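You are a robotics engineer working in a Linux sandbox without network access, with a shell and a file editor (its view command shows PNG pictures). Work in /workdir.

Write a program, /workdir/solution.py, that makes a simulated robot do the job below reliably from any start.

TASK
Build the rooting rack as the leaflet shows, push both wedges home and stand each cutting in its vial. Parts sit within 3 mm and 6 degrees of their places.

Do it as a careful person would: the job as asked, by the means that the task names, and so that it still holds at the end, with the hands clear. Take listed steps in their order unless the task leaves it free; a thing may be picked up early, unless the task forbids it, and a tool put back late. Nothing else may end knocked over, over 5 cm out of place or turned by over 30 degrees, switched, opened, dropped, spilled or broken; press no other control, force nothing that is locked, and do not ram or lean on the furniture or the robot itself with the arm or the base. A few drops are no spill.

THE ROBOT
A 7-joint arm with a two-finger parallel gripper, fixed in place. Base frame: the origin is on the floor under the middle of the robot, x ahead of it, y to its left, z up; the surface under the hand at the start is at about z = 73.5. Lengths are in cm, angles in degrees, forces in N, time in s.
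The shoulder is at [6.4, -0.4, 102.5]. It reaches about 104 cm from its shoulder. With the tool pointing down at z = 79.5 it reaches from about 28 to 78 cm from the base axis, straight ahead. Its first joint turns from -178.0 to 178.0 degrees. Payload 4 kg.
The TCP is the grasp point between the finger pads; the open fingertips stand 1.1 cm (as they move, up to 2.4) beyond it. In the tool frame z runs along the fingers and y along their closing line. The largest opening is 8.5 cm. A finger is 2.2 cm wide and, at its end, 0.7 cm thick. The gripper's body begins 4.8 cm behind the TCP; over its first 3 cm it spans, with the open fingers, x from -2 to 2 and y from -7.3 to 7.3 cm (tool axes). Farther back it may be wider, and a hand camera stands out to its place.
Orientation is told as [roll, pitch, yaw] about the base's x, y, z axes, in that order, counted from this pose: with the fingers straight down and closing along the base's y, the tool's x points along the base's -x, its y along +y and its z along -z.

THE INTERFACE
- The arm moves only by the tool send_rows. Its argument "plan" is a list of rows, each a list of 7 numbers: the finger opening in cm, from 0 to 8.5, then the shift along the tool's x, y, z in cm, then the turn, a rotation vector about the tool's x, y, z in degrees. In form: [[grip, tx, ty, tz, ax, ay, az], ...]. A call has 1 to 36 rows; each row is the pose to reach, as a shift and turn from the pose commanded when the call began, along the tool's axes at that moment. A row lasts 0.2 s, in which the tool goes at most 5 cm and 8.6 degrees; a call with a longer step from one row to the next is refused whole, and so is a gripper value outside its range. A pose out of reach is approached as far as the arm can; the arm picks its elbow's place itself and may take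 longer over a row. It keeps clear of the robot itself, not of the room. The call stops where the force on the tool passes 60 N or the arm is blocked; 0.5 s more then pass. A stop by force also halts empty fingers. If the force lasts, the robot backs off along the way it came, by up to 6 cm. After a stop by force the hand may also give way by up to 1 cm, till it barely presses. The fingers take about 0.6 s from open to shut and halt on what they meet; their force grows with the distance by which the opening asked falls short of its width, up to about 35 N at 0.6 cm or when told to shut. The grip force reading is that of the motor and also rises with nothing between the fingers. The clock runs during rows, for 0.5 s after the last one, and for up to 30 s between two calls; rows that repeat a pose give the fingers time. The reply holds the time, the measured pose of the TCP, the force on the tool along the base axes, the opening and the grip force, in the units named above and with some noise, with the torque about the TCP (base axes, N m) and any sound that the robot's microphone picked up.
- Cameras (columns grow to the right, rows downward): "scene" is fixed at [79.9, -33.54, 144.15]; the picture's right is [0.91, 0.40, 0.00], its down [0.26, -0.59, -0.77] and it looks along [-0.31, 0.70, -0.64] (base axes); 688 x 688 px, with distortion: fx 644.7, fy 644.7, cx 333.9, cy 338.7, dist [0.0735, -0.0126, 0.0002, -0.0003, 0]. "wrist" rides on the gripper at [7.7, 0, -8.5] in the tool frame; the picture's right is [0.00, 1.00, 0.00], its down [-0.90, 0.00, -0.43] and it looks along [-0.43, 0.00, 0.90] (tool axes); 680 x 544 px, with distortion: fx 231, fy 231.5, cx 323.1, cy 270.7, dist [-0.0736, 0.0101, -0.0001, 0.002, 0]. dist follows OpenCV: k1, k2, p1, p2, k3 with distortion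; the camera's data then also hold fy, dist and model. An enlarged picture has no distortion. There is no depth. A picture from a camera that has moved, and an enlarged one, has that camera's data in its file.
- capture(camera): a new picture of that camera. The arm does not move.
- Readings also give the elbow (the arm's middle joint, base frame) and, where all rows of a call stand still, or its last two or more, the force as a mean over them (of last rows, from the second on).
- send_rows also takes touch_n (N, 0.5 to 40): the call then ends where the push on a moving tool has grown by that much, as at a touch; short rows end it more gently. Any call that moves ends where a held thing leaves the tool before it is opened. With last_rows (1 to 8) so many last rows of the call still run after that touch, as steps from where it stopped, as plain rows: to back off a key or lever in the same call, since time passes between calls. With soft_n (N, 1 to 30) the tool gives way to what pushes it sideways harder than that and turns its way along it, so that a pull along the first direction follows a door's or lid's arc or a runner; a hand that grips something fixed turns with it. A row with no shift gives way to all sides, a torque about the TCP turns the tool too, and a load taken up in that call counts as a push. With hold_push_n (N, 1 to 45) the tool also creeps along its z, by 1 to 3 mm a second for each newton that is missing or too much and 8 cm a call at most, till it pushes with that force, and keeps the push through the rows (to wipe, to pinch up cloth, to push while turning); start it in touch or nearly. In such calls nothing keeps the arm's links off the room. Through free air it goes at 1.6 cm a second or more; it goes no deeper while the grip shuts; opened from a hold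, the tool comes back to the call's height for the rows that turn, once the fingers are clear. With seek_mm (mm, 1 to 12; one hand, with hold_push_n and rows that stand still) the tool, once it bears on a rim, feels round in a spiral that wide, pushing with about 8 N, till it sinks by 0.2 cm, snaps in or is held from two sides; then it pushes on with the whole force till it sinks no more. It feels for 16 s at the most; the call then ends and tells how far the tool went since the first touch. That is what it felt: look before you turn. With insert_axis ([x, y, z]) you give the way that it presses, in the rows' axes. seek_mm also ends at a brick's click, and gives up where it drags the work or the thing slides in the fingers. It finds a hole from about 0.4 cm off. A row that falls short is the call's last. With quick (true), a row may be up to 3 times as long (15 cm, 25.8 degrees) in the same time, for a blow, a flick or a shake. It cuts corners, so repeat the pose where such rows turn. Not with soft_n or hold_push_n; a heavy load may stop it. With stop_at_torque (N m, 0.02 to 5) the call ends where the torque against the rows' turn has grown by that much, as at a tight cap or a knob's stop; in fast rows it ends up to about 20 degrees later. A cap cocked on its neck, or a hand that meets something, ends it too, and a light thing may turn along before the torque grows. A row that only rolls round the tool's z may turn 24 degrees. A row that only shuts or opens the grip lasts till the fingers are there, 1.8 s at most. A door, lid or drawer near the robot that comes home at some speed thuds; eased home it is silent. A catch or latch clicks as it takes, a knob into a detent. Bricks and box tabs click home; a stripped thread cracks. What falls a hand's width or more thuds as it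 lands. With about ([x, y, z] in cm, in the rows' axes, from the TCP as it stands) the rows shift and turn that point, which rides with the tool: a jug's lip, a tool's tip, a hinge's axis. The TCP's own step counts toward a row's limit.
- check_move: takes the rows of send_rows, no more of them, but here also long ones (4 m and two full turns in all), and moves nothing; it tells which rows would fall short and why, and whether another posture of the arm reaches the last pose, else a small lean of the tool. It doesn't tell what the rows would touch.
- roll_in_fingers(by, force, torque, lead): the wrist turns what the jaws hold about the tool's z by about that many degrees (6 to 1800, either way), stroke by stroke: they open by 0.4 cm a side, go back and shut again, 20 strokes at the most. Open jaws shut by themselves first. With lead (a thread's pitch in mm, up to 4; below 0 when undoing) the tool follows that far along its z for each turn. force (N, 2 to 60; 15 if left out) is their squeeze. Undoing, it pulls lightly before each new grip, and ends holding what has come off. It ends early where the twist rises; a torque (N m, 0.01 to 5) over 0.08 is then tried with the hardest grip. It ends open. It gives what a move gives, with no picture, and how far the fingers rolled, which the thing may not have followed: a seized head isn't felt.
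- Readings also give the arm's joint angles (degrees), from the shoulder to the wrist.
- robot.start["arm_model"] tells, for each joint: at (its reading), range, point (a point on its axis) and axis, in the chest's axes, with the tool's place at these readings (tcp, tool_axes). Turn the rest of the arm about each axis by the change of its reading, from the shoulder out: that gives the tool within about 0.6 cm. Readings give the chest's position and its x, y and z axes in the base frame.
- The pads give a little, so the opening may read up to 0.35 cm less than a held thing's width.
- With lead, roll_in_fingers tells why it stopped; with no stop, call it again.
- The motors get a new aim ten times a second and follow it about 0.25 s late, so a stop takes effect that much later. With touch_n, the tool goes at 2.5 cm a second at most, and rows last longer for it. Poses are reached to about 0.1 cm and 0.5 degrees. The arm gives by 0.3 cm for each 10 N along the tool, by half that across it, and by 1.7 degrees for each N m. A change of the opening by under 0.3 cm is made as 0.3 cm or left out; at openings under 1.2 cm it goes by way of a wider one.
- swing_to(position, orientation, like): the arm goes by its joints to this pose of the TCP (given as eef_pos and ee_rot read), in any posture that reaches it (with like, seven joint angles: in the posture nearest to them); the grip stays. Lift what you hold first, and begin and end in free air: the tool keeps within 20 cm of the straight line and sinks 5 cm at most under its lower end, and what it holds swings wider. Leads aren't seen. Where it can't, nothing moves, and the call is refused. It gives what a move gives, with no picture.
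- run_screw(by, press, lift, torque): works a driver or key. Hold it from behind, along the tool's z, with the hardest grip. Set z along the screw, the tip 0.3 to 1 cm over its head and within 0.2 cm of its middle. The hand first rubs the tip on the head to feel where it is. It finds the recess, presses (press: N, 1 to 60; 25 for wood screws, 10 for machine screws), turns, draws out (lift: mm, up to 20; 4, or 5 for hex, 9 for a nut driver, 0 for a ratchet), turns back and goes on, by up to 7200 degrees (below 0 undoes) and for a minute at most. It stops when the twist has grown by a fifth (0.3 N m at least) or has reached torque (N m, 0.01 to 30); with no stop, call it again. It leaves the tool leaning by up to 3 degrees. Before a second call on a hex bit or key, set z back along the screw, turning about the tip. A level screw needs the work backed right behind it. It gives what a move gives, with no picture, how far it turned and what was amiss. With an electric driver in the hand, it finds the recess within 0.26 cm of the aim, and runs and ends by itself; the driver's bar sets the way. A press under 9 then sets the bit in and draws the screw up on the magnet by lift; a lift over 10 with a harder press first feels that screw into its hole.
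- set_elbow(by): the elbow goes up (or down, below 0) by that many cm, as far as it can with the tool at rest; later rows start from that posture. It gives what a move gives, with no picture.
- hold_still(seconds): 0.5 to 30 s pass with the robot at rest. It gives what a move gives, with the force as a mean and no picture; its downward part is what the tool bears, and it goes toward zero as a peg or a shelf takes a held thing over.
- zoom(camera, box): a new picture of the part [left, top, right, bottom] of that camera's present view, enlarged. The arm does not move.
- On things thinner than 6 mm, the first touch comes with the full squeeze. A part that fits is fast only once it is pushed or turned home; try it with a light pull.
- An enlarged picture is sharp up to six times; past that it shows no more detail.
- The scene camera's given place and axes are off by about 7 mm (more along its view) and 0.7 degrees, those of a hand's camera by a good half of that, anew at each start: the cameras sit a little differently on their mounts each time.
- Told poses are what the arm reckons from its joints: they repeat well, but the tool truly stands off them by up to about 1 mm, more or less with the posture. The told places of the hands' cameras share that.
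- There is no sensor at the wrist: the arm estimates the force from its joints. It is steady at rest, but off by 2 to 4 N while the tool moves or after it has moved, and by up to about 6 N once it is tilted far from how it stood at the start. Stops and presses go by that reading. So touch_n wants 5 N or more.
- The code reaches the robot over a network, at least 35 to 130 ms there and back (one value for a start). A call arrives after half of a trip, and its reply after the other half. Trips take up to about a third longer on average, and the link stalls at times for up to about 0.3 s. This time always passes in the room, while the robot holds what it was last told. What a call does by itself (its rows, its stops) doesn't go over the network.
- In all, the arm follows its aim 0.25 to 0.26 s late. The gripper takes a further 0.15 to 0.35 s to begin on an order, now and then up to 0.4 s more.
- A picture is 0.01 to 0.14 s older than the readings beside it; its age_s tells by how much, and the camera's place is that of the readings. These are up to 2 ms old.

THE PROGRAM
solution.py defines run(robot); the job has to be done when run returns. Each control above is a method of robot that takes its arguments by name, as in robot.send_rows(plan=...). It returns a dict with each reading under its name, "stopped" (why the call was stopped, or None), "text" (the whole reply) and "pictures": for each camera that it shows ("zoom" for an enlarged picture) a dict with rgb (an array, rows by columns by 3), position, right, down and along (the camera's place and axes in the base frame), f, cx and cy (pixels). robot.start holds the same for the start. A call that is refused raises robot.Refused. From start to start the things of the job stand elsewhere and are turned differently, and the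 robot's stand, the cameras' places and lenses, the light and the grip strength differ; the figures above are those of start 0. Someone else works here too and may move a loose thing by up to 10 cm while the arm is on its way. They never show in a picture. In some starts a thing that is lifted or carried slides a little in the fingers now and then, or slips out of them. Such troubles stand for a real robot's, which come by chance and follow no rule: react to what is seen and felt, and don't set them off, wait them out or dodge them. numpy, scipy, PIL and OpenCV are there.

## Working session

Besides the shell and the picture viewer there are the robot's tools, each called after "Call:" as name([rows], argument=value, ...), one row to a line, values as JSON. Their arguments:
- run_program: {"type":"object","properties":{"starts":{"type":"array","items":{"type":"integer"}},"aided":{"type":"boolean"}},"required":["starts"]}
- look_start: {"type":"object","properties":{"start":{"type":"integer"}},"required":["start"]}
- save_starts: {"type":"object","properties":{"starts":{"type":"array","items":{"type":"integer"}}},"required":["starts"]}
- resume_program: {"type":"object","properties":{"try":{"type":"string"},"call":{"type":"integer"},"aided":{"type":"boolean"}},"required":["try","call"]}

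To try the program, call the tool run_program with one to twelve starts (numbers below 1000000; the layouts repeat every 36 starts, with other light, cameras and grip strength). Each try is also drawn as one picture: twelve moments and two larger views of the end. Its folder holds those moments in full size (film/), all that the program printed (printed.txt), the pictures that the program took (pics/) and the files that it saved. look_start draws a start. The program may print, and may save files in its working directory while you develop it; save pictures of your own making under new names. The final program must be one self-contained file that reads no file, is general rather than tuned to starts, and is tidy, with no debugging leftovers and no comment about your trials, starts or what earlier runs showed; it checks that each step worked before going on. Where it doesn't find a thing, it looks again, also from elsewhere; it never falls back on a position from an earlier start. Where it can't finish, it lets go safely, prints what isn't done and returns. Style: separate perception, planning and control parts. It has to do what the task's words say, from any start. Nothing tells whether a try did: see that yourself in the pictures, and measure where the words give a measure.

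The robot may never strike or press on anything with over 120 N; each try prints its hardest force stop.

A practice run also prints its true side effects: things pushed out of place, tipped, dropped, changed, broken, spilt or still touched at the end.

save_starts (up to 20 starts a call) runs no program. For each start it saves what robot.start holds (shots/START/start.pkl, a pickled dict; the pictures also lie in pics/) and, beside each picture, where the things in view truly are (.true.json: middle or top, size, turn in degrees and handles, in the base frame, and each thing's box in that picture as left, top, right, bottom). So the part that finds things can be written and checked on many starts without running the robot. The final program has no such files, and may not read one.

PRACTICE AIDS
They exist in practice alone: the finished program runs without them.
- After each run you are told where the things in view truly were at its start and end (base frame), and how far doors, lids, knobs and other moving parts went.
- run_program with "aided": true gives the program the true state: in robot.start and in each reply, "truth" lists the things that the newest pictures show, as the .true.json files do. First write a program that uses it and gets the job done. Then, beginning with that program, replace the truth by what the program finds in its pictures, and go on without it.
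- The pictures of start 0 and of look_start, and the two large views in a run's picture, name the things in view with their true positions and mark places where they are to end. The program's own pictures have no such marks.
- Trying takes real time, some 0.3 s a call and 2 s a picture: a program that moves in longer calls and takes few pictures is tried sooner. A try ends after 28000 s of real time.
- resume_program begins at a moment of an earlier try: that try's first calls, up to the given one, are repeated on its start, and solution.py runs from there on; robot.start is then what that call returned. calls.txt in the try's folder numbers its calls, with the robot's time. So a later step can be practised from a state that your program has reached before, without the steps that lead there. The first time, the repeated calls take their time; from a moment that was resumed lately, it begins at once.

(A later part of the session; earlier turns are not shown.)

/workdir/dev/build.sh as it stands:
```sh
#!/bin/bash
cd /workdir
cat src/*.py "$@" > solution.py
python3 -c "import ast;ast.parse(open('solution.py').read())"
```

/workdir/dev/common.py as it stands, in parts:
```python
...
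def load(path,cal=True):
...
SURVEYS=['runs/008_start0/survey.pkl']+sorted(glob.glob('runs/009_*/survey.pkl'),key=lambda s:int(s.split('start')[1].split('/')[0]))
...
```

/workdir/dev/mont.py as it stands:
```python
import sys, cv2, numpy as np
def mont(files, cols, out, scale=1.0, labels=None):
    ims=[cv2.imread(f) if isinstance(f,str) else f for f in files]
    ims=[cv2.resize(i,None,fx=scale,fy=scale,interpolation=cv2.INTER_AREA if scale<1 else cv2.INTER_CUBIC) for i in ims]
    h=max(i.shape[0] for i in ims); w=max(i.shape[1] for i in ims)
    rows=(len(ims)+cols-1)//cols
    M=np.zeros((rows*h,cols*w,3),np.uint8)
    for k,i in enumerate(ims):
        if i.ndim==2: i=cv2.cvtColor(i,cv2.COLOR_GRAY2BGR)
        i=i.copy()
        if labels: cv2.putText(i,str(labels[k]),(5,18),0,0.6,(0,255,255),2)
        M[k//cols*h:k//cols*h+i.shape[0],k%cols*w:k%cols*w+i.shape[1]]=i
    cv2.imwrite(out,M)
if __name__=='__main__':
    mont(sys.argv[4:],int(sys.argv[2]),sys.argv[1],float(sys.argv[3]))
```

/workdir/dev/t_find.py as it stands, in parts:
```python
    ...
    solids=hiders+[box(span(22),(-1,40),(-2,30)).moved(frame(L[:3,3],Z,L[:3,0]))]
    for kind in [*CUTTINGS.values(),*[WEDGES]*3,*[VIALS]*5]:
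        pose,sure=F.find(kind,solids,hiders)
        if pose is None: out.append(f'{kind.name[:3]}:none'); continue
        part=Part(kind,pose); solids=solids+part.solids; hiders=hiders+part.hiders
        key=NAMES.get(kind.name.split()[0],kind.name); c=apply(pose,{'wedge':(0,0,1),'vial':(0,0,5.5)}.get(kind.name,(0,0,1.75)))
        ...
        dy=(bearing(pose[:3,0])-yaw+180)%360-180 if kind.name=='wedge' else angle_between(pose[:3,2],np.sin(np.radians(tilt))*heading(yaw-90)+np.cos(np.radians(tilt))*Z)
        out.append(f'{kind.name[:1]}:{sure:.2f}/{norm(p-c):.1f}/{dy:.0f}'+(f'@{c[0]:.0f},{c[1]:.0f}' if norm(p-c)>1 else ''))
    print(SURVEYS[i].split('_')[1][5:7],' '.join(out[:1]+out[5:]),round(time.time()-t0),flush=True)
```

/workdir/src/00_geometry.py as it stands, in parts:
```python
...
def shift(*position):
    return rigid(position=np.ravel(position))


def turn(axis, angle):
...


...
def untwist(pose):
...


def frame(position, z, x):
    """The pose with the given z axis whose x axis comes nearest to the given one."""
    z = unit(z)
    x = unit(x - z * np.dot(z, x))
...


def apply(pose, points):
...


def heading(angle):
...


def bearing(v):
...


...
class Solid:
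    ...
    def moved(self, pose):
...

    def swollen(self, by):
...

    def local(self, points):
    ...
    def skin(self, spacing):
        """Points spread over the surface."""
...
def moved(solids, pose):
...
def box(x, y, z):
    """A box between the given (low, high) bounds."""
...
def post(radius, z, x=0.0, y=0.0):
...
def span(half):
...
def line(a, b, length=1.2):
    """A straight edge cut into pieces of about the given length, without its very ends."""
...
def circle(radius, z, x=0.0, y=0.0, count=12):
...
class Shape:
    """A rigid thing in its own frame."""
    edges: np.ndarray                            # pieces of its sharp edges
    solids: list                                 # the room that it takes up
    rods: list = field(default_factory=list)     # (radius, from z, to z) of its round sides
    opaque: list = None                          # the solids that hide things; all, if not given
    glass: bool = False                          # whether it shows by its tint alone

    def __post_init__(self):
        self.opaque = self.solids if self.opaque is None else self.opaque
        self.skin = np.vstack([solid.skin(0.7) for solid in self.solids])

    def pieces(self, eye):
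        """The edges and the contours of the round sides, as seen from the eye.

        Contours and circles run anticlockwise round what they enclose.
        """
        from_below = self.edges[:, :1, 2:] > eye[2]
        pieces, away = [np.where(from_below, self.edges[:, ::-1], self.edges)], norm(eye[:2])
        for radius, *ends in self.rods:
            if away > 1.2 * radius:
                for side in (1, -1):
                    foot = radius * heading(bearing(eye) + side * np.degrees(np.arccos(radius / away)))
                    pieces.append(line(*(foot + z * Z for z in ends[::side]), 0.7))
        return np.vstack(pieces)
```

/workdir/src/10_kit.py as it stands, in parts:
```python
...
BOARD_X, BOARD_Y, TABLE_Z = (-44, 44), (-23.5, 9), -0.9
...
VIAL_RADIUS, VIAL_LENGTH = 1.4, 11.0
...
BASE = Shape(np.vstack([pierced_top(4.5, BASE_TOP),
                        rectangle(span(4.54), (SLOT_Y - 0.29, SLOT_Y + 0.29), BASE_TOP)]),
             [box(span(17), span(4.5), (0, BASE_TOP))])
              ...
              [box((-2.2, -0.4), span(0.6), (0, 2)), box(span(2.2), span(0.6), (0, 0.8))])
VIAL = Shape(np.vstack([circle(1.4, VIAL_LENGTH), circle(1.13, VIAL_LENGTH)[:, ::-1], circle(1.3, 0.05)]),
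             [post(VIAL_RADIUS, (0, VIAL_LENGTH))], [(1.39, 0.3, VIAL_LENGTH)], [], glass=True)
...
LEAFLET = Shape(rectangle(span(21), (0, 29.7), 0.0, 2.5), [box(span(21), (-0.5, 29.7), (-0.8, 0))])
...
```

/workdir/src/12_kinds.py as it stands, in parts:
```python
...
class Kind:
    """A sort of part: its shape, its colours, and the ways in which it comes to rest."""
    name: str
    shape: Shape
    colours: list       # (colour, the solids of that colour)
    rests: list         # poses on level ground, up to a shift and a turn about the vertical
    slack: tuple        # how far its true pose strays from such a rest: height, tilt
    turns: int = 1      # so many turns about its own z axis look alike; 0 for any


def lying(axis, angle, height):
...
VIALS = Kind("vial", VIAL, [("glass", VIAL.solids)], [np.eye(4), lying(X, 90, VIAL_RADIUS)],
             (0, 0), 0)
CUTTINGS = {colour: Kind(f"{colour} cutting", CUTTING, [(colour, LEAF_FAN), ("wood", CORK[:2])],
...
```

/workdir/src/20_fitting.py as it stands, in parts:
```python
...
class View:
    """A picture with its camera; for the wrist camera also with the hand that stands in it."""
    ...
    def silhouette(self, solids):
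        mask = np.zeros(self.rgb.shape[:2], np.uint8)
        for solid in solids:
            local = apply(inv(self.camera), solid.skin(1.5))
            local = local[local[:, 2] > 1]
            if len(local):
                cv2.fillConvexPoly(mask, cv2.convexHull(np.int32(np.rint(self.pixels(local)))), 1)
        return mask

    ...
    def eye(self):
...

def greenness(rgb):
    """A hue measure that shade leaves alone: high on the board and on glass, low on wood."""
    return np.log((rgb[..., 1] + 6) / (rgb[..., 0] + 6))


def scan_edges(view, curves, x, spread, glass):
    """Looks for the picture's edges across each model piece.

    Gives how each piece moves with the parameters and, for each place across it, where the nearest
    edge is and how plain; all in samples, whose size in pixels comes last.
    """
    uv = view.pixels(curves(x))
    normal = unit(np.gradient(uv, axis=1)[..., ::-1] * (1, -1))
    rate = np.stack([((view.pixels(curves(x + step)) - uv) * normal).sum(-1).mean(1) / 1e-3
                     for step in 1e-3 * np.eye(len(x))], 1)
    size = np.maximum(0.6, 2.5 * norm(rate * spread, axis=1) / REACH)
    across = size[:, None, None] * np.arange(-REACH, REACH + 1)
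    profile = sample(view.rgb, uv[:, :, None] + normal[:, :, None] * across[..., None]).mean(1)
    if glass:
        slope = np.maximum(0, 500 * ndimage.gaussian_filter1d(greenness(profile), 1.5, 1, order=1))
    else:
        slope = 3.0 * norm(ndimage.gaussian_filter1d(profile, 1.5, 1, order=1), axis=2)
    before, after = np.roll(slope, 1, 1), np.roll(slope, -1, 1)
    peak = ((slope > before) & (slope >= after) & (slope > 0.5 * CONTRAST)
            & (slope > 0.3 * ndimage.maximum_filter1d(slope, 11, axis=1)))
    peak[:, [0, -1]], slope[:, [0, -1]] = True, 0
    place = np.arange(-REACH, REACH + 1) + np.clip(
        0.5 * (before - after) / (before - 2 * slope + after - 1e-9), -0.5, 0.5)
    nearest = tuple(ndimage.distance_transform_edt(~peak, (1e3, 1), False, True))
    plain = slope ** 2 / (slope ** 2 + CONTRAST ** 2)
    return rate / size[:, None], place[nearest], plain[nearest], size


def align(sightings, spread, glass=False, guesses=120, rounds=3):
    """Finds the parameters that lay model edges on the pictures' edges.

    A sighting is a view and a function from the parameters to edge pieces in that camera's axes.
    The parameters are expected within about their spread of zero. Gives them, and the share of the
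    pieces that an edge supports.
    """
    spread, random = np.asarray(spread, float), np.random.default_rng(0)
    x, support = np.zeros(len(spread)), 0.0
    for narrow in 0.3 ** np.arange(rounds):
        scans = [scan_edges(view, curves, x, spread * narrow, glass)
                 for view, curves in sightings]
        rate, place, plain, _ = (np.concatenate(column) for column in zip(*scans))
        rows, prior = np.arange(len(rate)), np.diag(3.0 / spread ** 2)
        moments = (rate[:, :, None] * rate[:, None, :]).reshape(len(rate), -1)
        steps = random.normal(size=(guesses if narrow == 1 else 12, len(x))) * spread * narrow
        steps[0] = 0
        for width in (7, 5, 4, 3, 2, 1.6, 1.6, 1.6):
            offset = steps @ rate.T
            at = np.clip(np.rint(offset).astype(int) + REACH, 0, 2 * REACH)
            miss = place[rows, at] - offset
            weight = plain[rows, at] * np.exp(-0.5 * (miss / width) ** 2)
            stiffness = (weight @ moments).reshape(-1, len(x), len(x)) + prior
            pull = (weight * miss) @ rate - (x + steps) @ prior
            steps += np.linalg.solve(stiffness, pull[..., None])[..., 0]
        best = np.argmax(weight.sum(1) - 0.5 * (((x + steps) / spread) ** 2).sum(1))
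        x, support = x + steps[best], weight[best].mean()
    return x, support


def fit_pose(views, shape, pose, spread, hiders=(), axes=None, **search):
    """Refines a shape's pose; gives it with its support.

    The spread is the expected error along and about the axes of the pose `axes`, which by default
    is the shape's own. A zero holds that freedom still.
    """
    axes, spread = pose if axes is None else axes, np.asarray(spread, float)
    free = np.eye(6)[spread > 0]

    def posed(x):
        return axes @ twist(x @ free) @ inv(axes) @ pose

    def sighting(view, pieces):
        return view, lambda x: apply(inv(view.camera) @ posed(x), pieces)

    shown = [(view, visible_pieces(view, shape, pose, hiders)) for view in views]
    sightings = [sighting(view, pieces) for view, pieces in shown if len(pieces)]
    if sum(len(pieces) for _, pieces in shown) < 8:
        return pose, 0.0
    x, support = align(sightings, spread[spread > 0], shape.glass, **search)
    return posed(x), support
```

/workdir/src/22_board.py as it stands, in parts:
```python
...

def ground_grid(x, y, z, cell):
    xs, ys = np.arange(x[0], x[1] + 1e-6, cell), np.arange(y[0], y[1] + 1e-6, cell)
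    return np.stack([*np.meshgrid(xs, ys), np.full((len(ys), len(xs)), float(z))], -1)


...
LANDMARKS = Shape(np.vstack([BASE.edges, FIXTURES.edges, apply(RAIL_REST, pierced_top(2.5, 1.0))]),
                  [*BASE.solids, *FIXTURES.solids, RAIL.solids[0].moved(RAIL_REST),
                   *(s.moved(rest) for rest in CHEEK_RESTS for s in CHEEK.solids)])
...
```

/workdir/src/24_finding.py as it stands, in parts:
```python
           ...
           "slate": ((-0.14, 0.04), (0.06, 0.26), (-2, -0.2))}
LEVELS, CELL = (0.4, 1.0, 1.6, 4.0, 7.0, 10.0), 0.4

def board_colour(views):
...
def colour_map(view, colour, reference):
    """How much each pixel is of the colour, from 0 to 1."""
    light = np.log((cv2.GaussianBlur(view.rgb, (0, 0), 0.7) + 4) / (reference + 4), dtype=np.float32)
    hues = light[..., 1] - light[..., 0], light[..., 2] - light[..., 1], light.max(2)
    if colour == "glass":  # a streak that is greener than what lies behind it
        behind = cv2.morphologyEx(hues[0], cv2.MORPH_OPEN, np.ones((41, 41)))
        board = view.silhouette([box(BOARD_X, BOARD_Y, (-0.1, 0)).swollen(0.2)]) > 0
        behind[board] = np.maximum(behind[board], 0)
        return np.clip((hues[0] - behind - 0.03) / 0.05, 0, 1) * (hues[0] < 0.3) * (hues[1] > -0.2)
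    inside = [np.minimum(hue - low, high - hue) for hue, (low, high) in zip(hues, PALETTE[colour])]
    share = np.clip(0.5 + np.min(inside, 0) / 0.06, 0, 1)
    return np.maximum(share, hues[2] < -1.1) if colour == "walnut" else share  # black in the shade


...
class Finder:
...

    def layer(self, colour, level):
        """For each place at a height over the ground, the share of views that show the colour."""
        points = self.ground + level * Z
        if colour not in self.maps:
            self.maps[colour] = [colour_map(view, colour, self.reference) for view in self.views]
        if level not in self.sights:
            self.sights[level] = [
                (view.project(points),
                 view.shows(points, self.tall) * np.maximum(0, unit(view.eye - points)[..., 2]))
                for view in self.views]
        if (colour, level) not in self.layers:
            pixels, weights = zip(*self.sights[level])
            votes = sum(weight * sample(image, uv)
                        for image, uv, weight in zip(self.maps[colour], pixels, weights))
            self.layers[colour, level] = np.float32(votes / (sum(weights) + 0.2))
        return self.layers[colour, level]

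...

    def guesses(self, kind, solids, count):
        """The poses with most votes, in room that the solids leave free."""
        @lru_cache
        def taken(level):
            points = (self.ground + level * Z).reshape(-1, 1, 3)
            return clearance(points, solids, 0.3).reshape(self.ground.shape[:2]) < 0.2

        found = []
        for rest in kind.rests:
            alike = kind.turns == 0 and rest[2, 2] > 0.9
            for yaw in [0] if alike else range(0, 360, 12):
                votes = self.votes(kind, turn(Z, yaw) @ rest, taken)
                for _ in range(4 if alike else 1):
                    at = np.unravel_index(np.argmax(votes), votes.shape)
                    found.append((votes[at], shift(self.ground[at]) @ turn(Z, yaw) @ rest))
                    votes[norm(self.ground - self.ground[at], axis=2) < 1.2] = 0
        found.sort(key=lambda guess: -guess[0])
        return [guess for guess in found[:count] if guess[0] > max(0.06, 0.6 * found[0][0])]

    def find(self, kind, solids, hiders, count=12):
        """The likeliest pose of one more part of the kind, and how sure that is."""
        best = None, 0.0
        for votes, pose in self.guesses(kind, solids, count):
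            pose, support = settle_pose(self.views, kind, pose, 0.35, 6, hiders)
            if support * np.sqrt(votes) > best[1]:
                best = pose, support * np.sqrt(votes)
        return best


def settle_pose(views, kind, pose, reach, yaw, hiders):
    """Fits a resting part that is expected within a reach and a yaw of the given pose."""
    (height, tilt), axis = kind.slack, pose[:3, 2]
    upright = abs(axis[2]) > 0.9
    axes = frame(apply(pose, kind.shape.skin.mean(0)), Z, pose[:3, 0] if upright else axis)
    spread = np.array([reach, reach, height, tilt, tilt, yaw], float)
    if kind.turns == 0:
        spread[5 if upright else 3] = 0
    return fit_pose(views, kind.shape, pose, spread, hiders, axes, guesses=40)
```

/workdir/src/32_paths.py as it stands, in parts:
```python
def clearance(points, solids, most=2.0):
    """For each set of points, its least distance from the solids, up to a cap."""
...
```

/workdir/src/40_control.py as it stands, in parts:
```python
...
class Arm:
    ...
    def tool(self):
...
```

View /workdir/view/a.png

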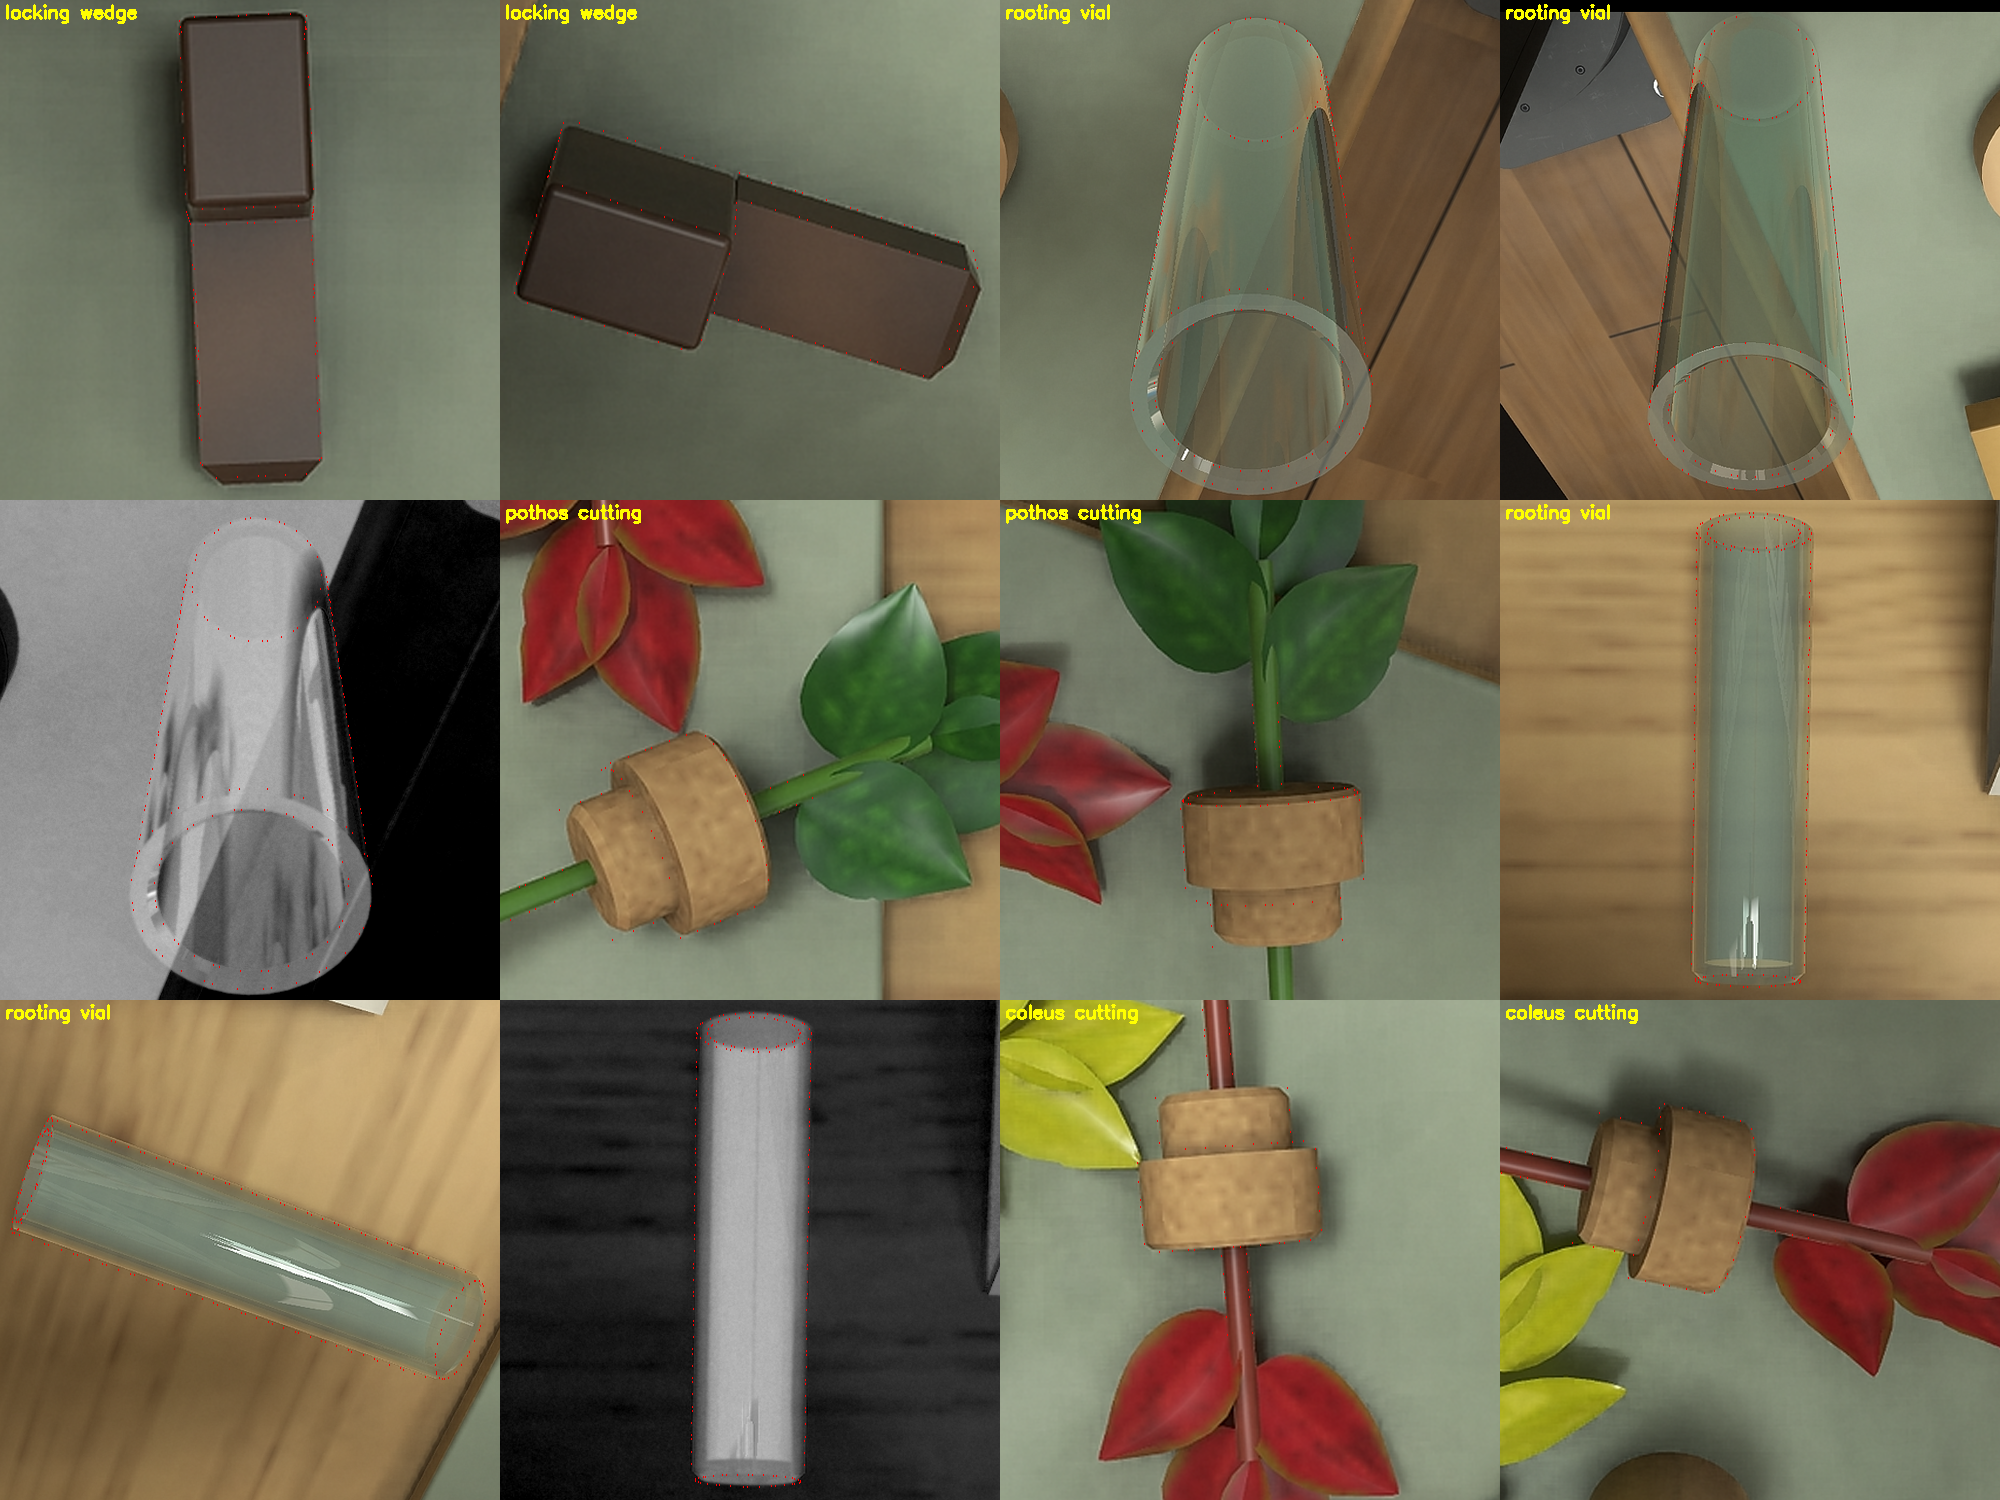

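```bash
cd /workdir; python3 - <<'EOF'
p='src/10_kit.py'; s=open(p).read()
a=s.index('VIAL = Shape'); b=s.index('CORK =')
s=s[:a]+'''VIAL = Shape(np.vstack([circle(1.4, VIAL_LENGTH), circle(1.14, VIAL_LENGTH), circle(1.13, 0.5)]),
             [post(VIAL_RADIUS, (0, VIAL_LENGTH))],
             [(VIAL_RADIUS, 0.2, VIAL_LENGTH), (1.13, 0.5, VIAL_LENGTH)], [])
DISTANT_VIAL = Shape(np.vstack([circle(1.3, VIAL_LENGTH - 0.1), circle(1.2, 0.35)]), VIAL.solids,
                     [(1.25, 0.4, VIAL_LENGTH)], [], glass=True)
'''+s[b:]
open(p,'w').write(s)
p='src/12_kinds.py'; s=open(p).read()
s=s.replace('''    turns: int = 1      # so many turns about its own z axis look alike; 0 for any
''','''    turns: int = 1      # so many turns about its own z axis look alike; 0 for any
    afar: Shape = None  # its looks from afar, where they differ
''').replace("(0, 0), 0)","(0, 0), 0, DISTANT_VIAL)")
open(p,'w').write(s)
p='src/24_finding.py'; s=open(p).read()
s=s.replace("settle_pose(self.views, kind, pose, 0.35, 6, hiders)","settle_pose(self.views, kind, pose, 0.35, 6, hiders, afar=True)")
s=s.replace("def settle_pose(views, kind, pose, reach, yaw, hiders):","def settle_pose(views, kind, pose, reach, yaw, hiders, afar=False):")
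s=s.replace("    return fit_pose(views, kind.shape, pose, spread, hiders, axes, guesses=40)","    shape = afar and kind.afar or kind.shape\n    return fit_pose(views, shape, pose, spread, hiders, axes, guesses=40)")
open(p,'w').write(s)
EOF
dev/build.sh; cat > /tmp/t.py <<'EOF'
from common import *
D=pickle.load(open('runs/010_start1/close.pkl','rb')); B=D['board']; by=untwist(B)[5]
def mk(d):
    v=View.__new__(View); v.__dict__.update(d); v.rgb=np.float32(v.rgb); return v
for t,a,b in D['out']:
    if 'vial' not in t['name']: continue
    c=apply(inv(B),t['centre']); yaw=t['yaw']-by
    P=shift(c[0],c[1],0) if t['tilt']<45 else shift(c[0],c[1],.5)@turn(Z,yaw)@turn(X,90)@shift(0,0,-5.5)
    for flip in ([0] if t['tilt']<45 else [0,180]):
        Q=P@shift(0,0,5.5)@turn(Y,flip)@shift(0,0,-5.5); out=[]
        for v,afar in ((mk(a),True),(mk(a),False),(mk(b),False)):
            P2,s=settle_pose([v],VIALS,shift(.15,-.1,0)@Q,.25,2,LANDMARKS.solids,afar); out+=[apply(P2,(0,0,5.5))[:2]-c[:2],round(s,2)]
        print(t['tilt'],flip,*out)
EOF
dev/py /tmp/t.py; dev/py dev/t_find.py
```

```text
0 0 [-0.27 -0.06] 0.25 [-0.04  0.03] 0.61 [-0.07 -0.01] 0.41
0 0 [ 0.27 -0.13] 0.27 [-0.01 -0.01] 0.7 [0.03 0.01] 0.45
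90 0 [ 0.05 -0.38] 0.38 [ 0.26 -0.07] 0.5 [ 0.   -0.08] 0.48
90 180 [ 0.06 -0.14] 0.38 [0.27 0.11] 0.52 [0.01 0.42] 0.52
90 0 [-0.08  0.08] 0.41 [-0.12 -0.01] 0.64 [-0.01 -0.03] 0.45
90 180 [-0.07  0.34] 0.42 [-0.1   0.43] 0.61 [-0.02 -0.42] 0.38
90 0 [0.04 0.03] 0.39 [0.05 0.22] 0.45 [-0.04 -0.02] 0.44
90 180 [0.05 0.29] 0.41 [ 0.02 -0.06] 0.4 [-0.04 -0.45] 0.33
0/ pgry w:0.70/0.1/0 w:0.63/0.1/-0 w:0.17/40.8/-2@20,-26 v:0.34/0.2/0 v:0.26/0.2/0 v:0.23/0.1/0 v:0.20/0.1/0 v:0.18/1.8/0@-42,-3 15
1/ pgry w:0.68/0.1/-1 w:0.55/0.1/0 w:0.21/41.5/58@55,-27 v:0.37/0.2/1 v:0.31/0.2/0 v:0.28/0.2/0 v:0.18/2.3/0@-42,-8 v:0.11/0.1/0 15
2/ pgry w:0.68/0.1/-0 w:0.68/0.1/-0 w:0.21/0.3/-135 v:0.22/0.4/0 v:0.19/2.2/0@-40,-15 v:0.15/0.2/0 v:0.14/0.3/0 v:0.12/4.5/0@-42,-15 15
3/ pgry w:0.61/0.1/-1 w:0.57/0.1/1 w:0.23/1.2/-139@-39,-22 v:0.17/0.1/0 v:0.11/2.8/0@-37,-1 v:0.09/37.0/90@30,28 v:0.14/0.1/0 v:0.09/0.2/0 14
5/ pgry w:0.76/0.1/0 w:0.69/0.1/1 w:0.28/17.2/-22@53,-27 v:0.25/0.2/0 v:0.20/2.2/0@-44,1 v:0.16/4.5/0@-47,1 v:0.14/7.2/0@-49,2 v:0.11/0.2/0 13
6/ pgry w:0.69/0.1/-0 w:0.69/0.1/-0 w:0.22/33.2/-0@-9,-26 v:0.17/0.1/0 v:0.16/0.2/0 v:0.10/28.4/90@-30,26 v:0.10/0.1/0 v:0.08/0.1/0 14
8/ pgry w:0.74/0.1/0 w:0.66/0.1/1 w:0.33/4.1/-173@-44,-1 v:0.19/0.3/0 v:0.13/0.4/0 v:0.13/1.7/0@-39,-10 v:0.10/0.2/0 v:0.08/39.3/90@-29,29 15
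12 pgry w:0.70/0.1/-0 w:0.65/0.2/0 w:0.31/41.2/-145@55,-27 v:0.24/0.4/0 v:0.20/0.2/0 v:0.18/0.3/0 v:0.13/2.7/0@-40,-7 v:0.12/1.5/0@-31,-2 14
14 pgry w:0.58/0.1/0 w:0.57/0.1/-1 w:0.16/15.9/-55@-1,-27 v:0.21/0.1/0 v:0.18/0.2/0 v:0.18/0.2/0 v:0.18/0.1/0 v:0.19/0.1/0 14
15 pgry w:0.76/0.1/1 w:0.74/0.1/0 w:0.23/17.1/46@0,-25 v:0.34/0.2/0 v:0.32/0.4/179 v:0.27/0.1/0 v:0.25/0.4/0 v:0.25/0.3/0 14
19 pgry w:0.70/0.1/-0 w:0.59/0.2/1 w:0.28/51.1/-12@53,-27 v:0.30/0.1/0 v:0.30/0.2/0 v:0.14/8.0/90@-48,-10 v:0.13/0.3/0 v:0.12/0.1/0 13
22 pgry w:0.46/1.0/-1 w:0.57/0.0/-0 w:0.22/8.6/-166@21,-25 v:0.28/0.2/0 v:0.26/0.5/0 v:0.16/0.3/0 v:0.22/0.4/0 v:0.19/1.9/0@-41,-14 13
24 pgry w:0.63/0.1/1 w:0.63/0.1/-1 w:0.16/18.5/-162@-25,-26 v:0.26/0.2/179 v:0.22/0.4/0 v:0.12/0.3/0 v:0.12/4.0/0@-42,-14 v:0.10/6.4/93@-29,15 14
```

```bash
cd /workdir; cat > /tmp/t.py <<'EOF'
from common import *
ims=[];lab=[]
for i in (4,5):
    d,arm,views=load(SURVEYS[i]); ref=board_colour(views)
    for v in views:
        if v.tool[0,3]<5 and abs(v.tool[2,2])>.8: ims.append((colour_map(v,'glass',ref)*255*(v.behind_hand==0)).astype(np.uint8)[:400]); lab.append(i)
mont(ims,4,'view/a.png',.7,lab)
EOF
dev/py /tmp/t.py
```

```text
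(no output)
```

View /workdir/view/a.png

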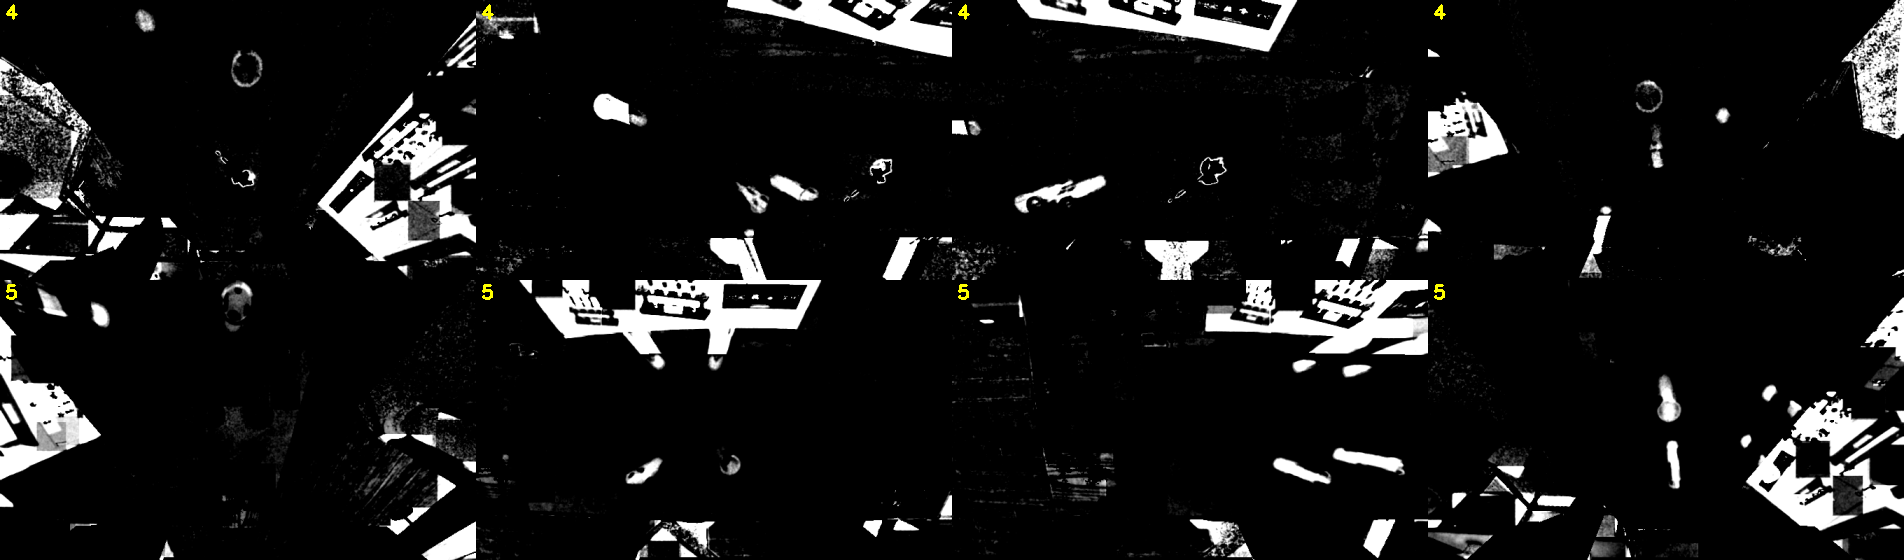

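```bash
cd /workdir; python3 - <<'EOF'
p='src/20_fitting.py'; s=open(p).read()
s=s.replace('''            local = local[local[:, 2] > 1]
''','''            local = local[(local[:, 2] > 1) & (norm(local[:, :2], axis=1) < 2.3 * local[:, 2])]
''')
open(p,'w').write(s)
p='src/24_finding.py'; s=open(p).read()
s=s.replace('''        board = view.silhouette([box(BOARD_X, BOARD_Y, (-0.1, 0)).swollen(0.2)]) > 0
''','''        board = view.silhouette(BOARD_TILES) > view.silhouette([BASE.solids[0].swollen(-0.1)])
''').replace("np.ones((41, 41))","np.ones((51, 51))")
s=s.replace("LEVELS, CELL =","BOARD_TILES = [box((x - 0.2, x + 11.2), (y - 0.2, y + 11), (-0.1, 0))\n               for x in range(*BOARD_X, 11) for y in np.linspace(*BOARD_Y, 3, endpoint=False)]\nLEVELS, CELL =")
s=s.replace('''        return best


def settle''','''        return best

    def discount(self, part):
        """Keeps a part that has been found from voting for another."""
        for colour, solids in part.kind.colours:
            if colour != "wood":
                shown = [solid.swollen(0.2) for solid in moved(solids, part.pose)]
                for view, image in zip(self.views, self.colour_maps(colour)):
                    image[view.silhouette(shown) > 0] *= 0.3
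                self.layers = {key: layer for key, layer in self.layers.items() if key[0] != colour}


def settle''')
s=s.replace('''        if colour not in self.maps:
            self.maps[colour] = [colour_map(view, colour, self.reference) for view in self.views]
''','').replace("zip(self.maps[colour], pixels","zip(self.colour_maps(colour), pixels")
s=s.replace('''    def layer(self''','''    def colour_maps(self, colour):
        if colour not in self.maps:
            self.maps[colour] = [colour_map(view, colour, self.reference) for view in self.views]
        return self.maps[colour]

    def layer(self''')
open(p,'w').write(s)
s=open('dev/t_find.py').read().replace("hiders=hiders+part.hiders","hiders=hiders+part.hiders; F.discount(part)")
s=s.replace("        out.append(f'{kind.name[:1]}","        if kind is VIALS: out.append('[%.2f %.2f]'%tuple(settle_pose(views,kind,pose,.1,1,hiders,a)[1] for a in (True,False)))\n        out.append(f'{kind.name[:1]}").replace("out[5:]","out[8:]")
open('dev/t_find.py','w').write(s)
EOF
dev/build.sh; dev/py dev/t_find.py
```

```text
0/ pgry [0.40 0.46] v:0.33/0.2/0 [0.34 0.56] v:0.26/0.2/0 [0.30 0.55] v:0.24/0.1/0 [0.30 0.46] v:0.20/0.1/0 [0.11 0.26] v:0.09/65.2/90@25,28 14
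1/ pgry [0.45 0.50] v:0.38/0.2/1 [0.44 0.67] v:0.34/0.2/0 [0.38 0.61] v:0.28/0.2/0 [0.16 0.57] v:0.11/0.1/0 [0.13 0.31] v:0.10/13.6/15@-27,29 14
2/ pgry [0.30 0.48] v:0.22/0.4/0 [0.21 0.49] v:0.15/0.2/0 [0.16 0.35] v:0.10/1.0/0@-27,-11 [0.10 0.29] v:0.07/31.8/90@-25,28 [0.16 0.51] v:0.10/0.2/0 15
3/ pgry [0.26 0.45] v:0.18/0.1/0 [0.24 0.41] v:0.16/0.1/0 [0.18 0.43] v:0.12/0.1/0 [0.12 0.25] v:0.09/37.0/90@30,28 [0.14 0.48] v:0.09/0.2/0 14
5/ pgry [0.36 0.57] v:0.26/0.2/0 [0.35 0.63] v:0.24/0.1/0 [0.18 0.57] v:0.11/0.2/0 [0.12 0.32] v:0.09/33.1/90@-28,30 [0.10 0.26] v:0.06/41.3/90@22,-25 14
6/ pgry [0.26 0.48] v:0.19/0.1/0 [0.25 0.49] v:0.19/0.2/0 [0.16 0.36] v:0.11/28.2/90@-30,26 [0.23 0.25] v:0.12/21.2/90@-7,-31 [0.14 0.52] v:0.10/0.1/0 14
8/ pgry [0.26 0.49] v:0.19/0.3/0 [0.16 0.49] v:0.10/0.2/0 [0.19 0.49] v:0.13/0.4/0 [0.10 0.46] v:0.07/0.2/0 [0.11 0.28] v:0.07/34.6/90@-27,25 15
12 pgry [0.34 0.59] v:0.24/0.4/0 [0.28 0.57] v:0.22/0.2/0 [0.26 0.62] v:0.18/0.3/0 [0.19 0.58] v:0.12/0.2/0 [0.11 0.36] v:0.08/51.5/90@25,28 14
14 pgry [0.29 0.48] v:0.21/0.1/0 [0.27 0.43] v:0.20/0.2/0 [0.26 0.43] v:0.19/0.2/0 [0.20 0.44] v:0.14/0.2/0 [0.12 0.29] v:0.08/59.5/90@32,29 15
15 pgry [0.41 0.49] v:0.35/0.4/179 [0.44 0.63] v:0.34/0.2/0 [0.35 0.57] v:0.25/0.4/0 [0.18 0.58] v:0.11/0.1/0 [0.13 0.32] v:0.09/12.2/9@-23,28 15
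19 pgry [0.41 0.66] v:0.31/0.2/0 [0.40 0.61] v:0.30/0.1/0 [0.20 0.54] v:0.14/0.1/0 [0.20 0.56] v:0.13/0.3/0 [0.10 0.31] v:0.08/47.3/90@34,27 14
22 pgry [0.35 0.55] v:0.28/0.2/0 [0.35 0.54] v:0.26/0.5/0 [0.24 0.54] v:0.17/0.3/0 [0.24 0.46] v:0.15/0.2/0 [0.12 0.28] v:0.08/62.3/90@28,28 14
24 pgry [0.32 0.47] v:0.26/0.2/179 [0.29 0.53] v:0.22/0.3/0 [0.18 0.57] v:0.13/0.3/0 [0.12 0.28] v:0.09/16.6/172@-24,28 [0.11 0.30] v:0.08/21.0/90@4,11 16
```

```bash
cd /workdir; python3 - <<'EOF'
p='src/00_geometry.py'; s=open(p).read()
s=s.replace("    glass: bool = False                          # whether it shows by its tint alone\n","")
a=s.index('    def pieces(self, eye)')
s=s[:a]+'''    def pieces(self, eye):
        """The edges and, as seen from the eye, the contours of the round sides."""
        pieces, away = [self.edges], norm(eye[:2])
        for radius, low, high in self.rods:
            if away > 1.2 * radius:
                for side in span(np.degrees(np.arccos(radius / away))):
                    foot = radius * heading(bearing(eye) + side)
                    pieces.append(line(foot + low * Z, foot + high * Z, 0.7))
        return np.vstack(pieces)


'''
open(p,'w').write(s)
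p='src/10_kit.py'; s=open(p).read()
a=s.index('DISTANT_VIAL'); b=s.index('CORK ='); s=s[:a]+s[b:]
open(p,'w').write(s)
p='src/12_kinds.py'; s=open(p).read()
s=s.replace("    afar: Shape = None  # its looks from afar, where they differ\n","").replace(", DISTANT_VIAL","")
open(p,'w').write(s)
p='src/20_fitting.py'; s=open(p).read()
a=s.index('    if glass:'); b=s.index('    before, after')
s=s[:a]+"    slope = 3.0 * norm(ndimage.gaussian_filter1d(profile, 1.5, axis=1, order=1), axis=2)\n"+s[b:]
s=s.replace(", spread, glass):",", spread):").replace(" glass=False,","").replace("narrow, glass)","narrow)").replace(" shape.glass,","")
a=s.index('def greenness'); b=s.index('def scan_edges'); g=s[a:b]; s=s[:a]+s[b:]
open(p,'w').write(s)
p='src/22_board.py'; s=open(p).read(); s=s.replace('def ground_grid',g+'def ground_grid'); open(p,'w').write(s)
p='src/24_finding.py'; s=open(p).read()
a=s.index('    def guesses(')
s=s[:a]+'''    def guesses(self, kind, solids):
        """The poses with most votes, in room that the solids leave free."""
        @lru_cache
        def taken(level):
            points = (self.ground + level * Z).reshape(-1, 1, 3)
            return clearance(points, solids, 0.3).reshape(self.ground.shape[:2]) < 0.2

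        best = []
        for rest in kind.rests:
            found, alike = [], kind.turns == 0 and rest[2, 2] > 0.9
            for yaw in [0] if alike else range(0, 360, 12):
                votes = self.votes(kind, turn(Z, yaw) @ rest, taken)
                for _ in range(5 if alike else 1):
                    at = np.unravel_index(np.argmax(votes), votes.shape)
                    found.append((votes[at], shift(self.ground[at]) @ turn(Z, yaw) @ rest))
                    votes[norm(self.ground - self.ground[at], axis=2) < 1.2] = 0
            best += sorted(found, key=lambda guess: -guess[0])[:12 // len(kind.rests)]
        return [guess for guess in best if guess[0] > 0.06]

    def find(self, kind, solids, hiders):
        """The likeliest pose of one more part of the kind, and how sure that is."""
        best = None, 0.0
        for votes, pose in self.guesses(kind, solids):
            pose, support = settle_pose(self.views, kind, pose, 0.35, 6, hiders)
            if support * votes ** 0.25 > best[1]:
                best = pose, support * votes ** 0.25
        return best

    def discount(self, colour, solids):
        """Keeps what is known to be there from voting for something else."""
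        for view, image in zip(self.views, self.colour_maps(colour)):
            image[view.silhouette([solid.swollen(0.2) for solid in solids]) > 0] *= 0.3
        self.layers = {key: layer for key, layer in self.layers.items() if key[0] != colour}


def settle_pose(views, kind, pose, reach, yaw, hiders):
    """Fits a resting part that is expected within a reach and a yaw of the given pose."""
    (height, tilt), axis = kind.slack, pose[:3, 2]
    upright = abs(axis[2]) > 0.9
    axes = frame(apply(pose, kind.shape.skin.mean(0)), Z, pose[:3, 0] if upright else axis)
    spread = np.array([reach, reach, height, tilt, tilt, yaw], float)
    if kind.turns == 0:
        spread[5 if upright else 3] = 0
    return fit_pose(views, kind.shape, pose, spread, hiders, axes, guesses=40)


'''
open(p,'w').write(s)
s=open('dev/t_find.py').read().replace("F.discount(part)","F.discount(kind.colours[0][0],part.solids)").replace("    for kind in [*C","    F.discount('glass',moved(LEAFLET.solids,L))\n    for kind in [*C")
s='\n'.join(l for l in s.split('\n') if "if kind is VIALS" not in l).replace("out[8:]","out[1:]")
open('dev/t_find.py','w').write(s)
EOF
dev/build.sh; dev/py dev/t_find.py
```

```text
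0/ pgry p:0.70/0.1/1 g:0.64/0.1/0 r:0.52/0.1/3 y:0.63/0.2/4 w:0.77/0.1/0 w:0.69/0.1/-0 w:0.22/40.8/-1@20,-26 v:0.49/0.1/0 v:0.49/0.1/0 v:0.44/0.1/178 v:0.37/0.2/0 v:0.24/17.5/90@-14,-24 16
1/ pgry p:0.63/0.2/155 g:0.64/0.2/1 r:0.67/0.1/1 y:0.75/0.1/3 w:0.74/0.1/0 w:0.63/0.1/0 w:0.34/41.5/52@55,-27 v:0.59/0.1/0 v:0.52/0.1/0 v:0.48/0.1/0 v:0.47/0.1/179 v:0.24/15.2/90@-14,-25 15
2/ pgry p:0.54/0.1/1 g:0.57/0.2/3 r:0.57/0.2/5 y:0.45/1.1/31@34,-23 w:0.74/0.1/-0 w:0.72/0.1/0 w:0.26/53.7/-36@53,-26 v:0.42/0.1/0 v:0.41/0.1/0 v:0.40/0.1/0 v:0.33/0.1/0 v:0.23/30.6/90@7,-25 15
3/ pgry p:0.61/0.2/3 g:0.56/0.2/4 r:0.64/0.1/1 y:0.58/0.2/6 w:0.68/0.1/-1 w:0.60/0.1/1 w:0.30/20.0/36@54,-27 v:0.38/0.1/0 v:0.38/0.1/0 v:0.34/0.1/0 v:0.33/0.1/0 v:0.17/15.4/90@-16,-25 15
5/ pgry p:0.73/0.1/0 g:0.66/0.1/1 r:0.60/0.1/6 y:0.54/0.1/4 w:0.81/0.1/0 w:0.74/0.1/1 w:0.36/17.2/-22@53,-27 v:0.52/0.1/0 v:0.49/0.1/0 v:0.45/0.1/0 v:0.42/0.1/0 v:0.25/41.8/90@22,-25 15
6/ pgry p:0.66/0.2/1 g:0.48/0.4/16 r:0.64/0.2/1 y:0.63/0.2/0 w:0.77/0.1/-0 w:0.75/0.1/-0 w:0.38/15.3/27@36,-8 v:0.45/0.1/0 v:0.42/0.1/0 v:0.41/0.1/0 v:0.40/0.1/0 v:0.24/16.0/90@-6,-25 15
8/ pgry p:0.64/0.1/5 g:0.52/0.2/156 r:0.67/0.2/0 y:0.59/0.3/4 w:0.79/0.1/0 w:0.72/0.1/1 w:0.26/33.5/180@19,-25 v:0.42/0.1/0 v:0.40/0.1/0 v:0.40/0.1/0 v:0.38/0.1/0 v:0.24/17.6/90@-12,-25 16
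12 pgry p:0.75/0.2/0 g:0.69/0.2/2 r:0.67/0.2/1 y:0.72/0.1/2 w:0.77/0.1/-0 w:0.73/0.2/0 w:0.40/41.2/-145@55,-27 v:0.52/0.1/0 v:0.51/0.1/0 v:0.50/0.1/0 v:0.47/0.1/0 v:0.26/15.9/90@-11,-25 15
14 pgry p:0.57/0.3/2 g:0.49/0.1/4 r:0.62/0.1/0 y:0.58/0.3/1 w:0.64/0.1/0 w:0.62/0.1/-1 w:0.17/16.8/-55@-1,-28 v:0.41/0.1/0 v:0.38/0.1/0 v:0.37/0.2/0 v:0.37/0.1/0 v:0.21/14.9/90@-19,-25 16
15 pgry p:0.68/0.2/1 g:0.60/0.1/156 r:0.59/0.3/14 y:0.62/0.1/1 w:0.80/0.1/1 w:0.79/0.1/0 w:0.30/17.2/46@0,-25 v:0.56/0.1/0 v:0.49/0.1/0 v:0.46/0.1/180 v:0.46/0.1/0 v:0.24/16.7/90@-15,-25 16
19 pgry p:0.66/0.1/1 g:0.74/0.1/1 r:0.65/0.2/2 y:0.69/0.2/2 w:0.77/0.1/-0 w:0.68/0.2/1 w:0.44/51.4/168@53,-26 v:0.57/0.2/0 v:0.53/0.1/0 v:0.46/0.2/0 v:0.44/0.1/0 v:0.29/10.4/90@-19,-25 16
22 pgry p:0.70/0.1/1 g:0.56/0.2/2 r:0.62/0.1/0 y:0.53/0.2/0 w:0.51/1.0/-1 w:0.65/0.0/-0 w:0.27/8.2/13@21,-25 v:0.49/0.1/0 v:0.48/0.1/0 v:0.44/0.1/0 v:0.38/0.1/0 v:0.22/26.8/90@-10,-25 16
24 pgry p:0.58/0.3/1 g:0.72/0.1/3 r:0.60/0.2/2 y:0.62/0.1/1 w:0.70/0.1/-1 w:0.69/0.1/1 w:0.22/18.6/-162@-25,-26 v:0.48/0.1/0 v:0.46/0.1/0 v:0.41/0.2/180 v:0.40/0.1/0 v:0.31/20.4/90@4,10 16
```

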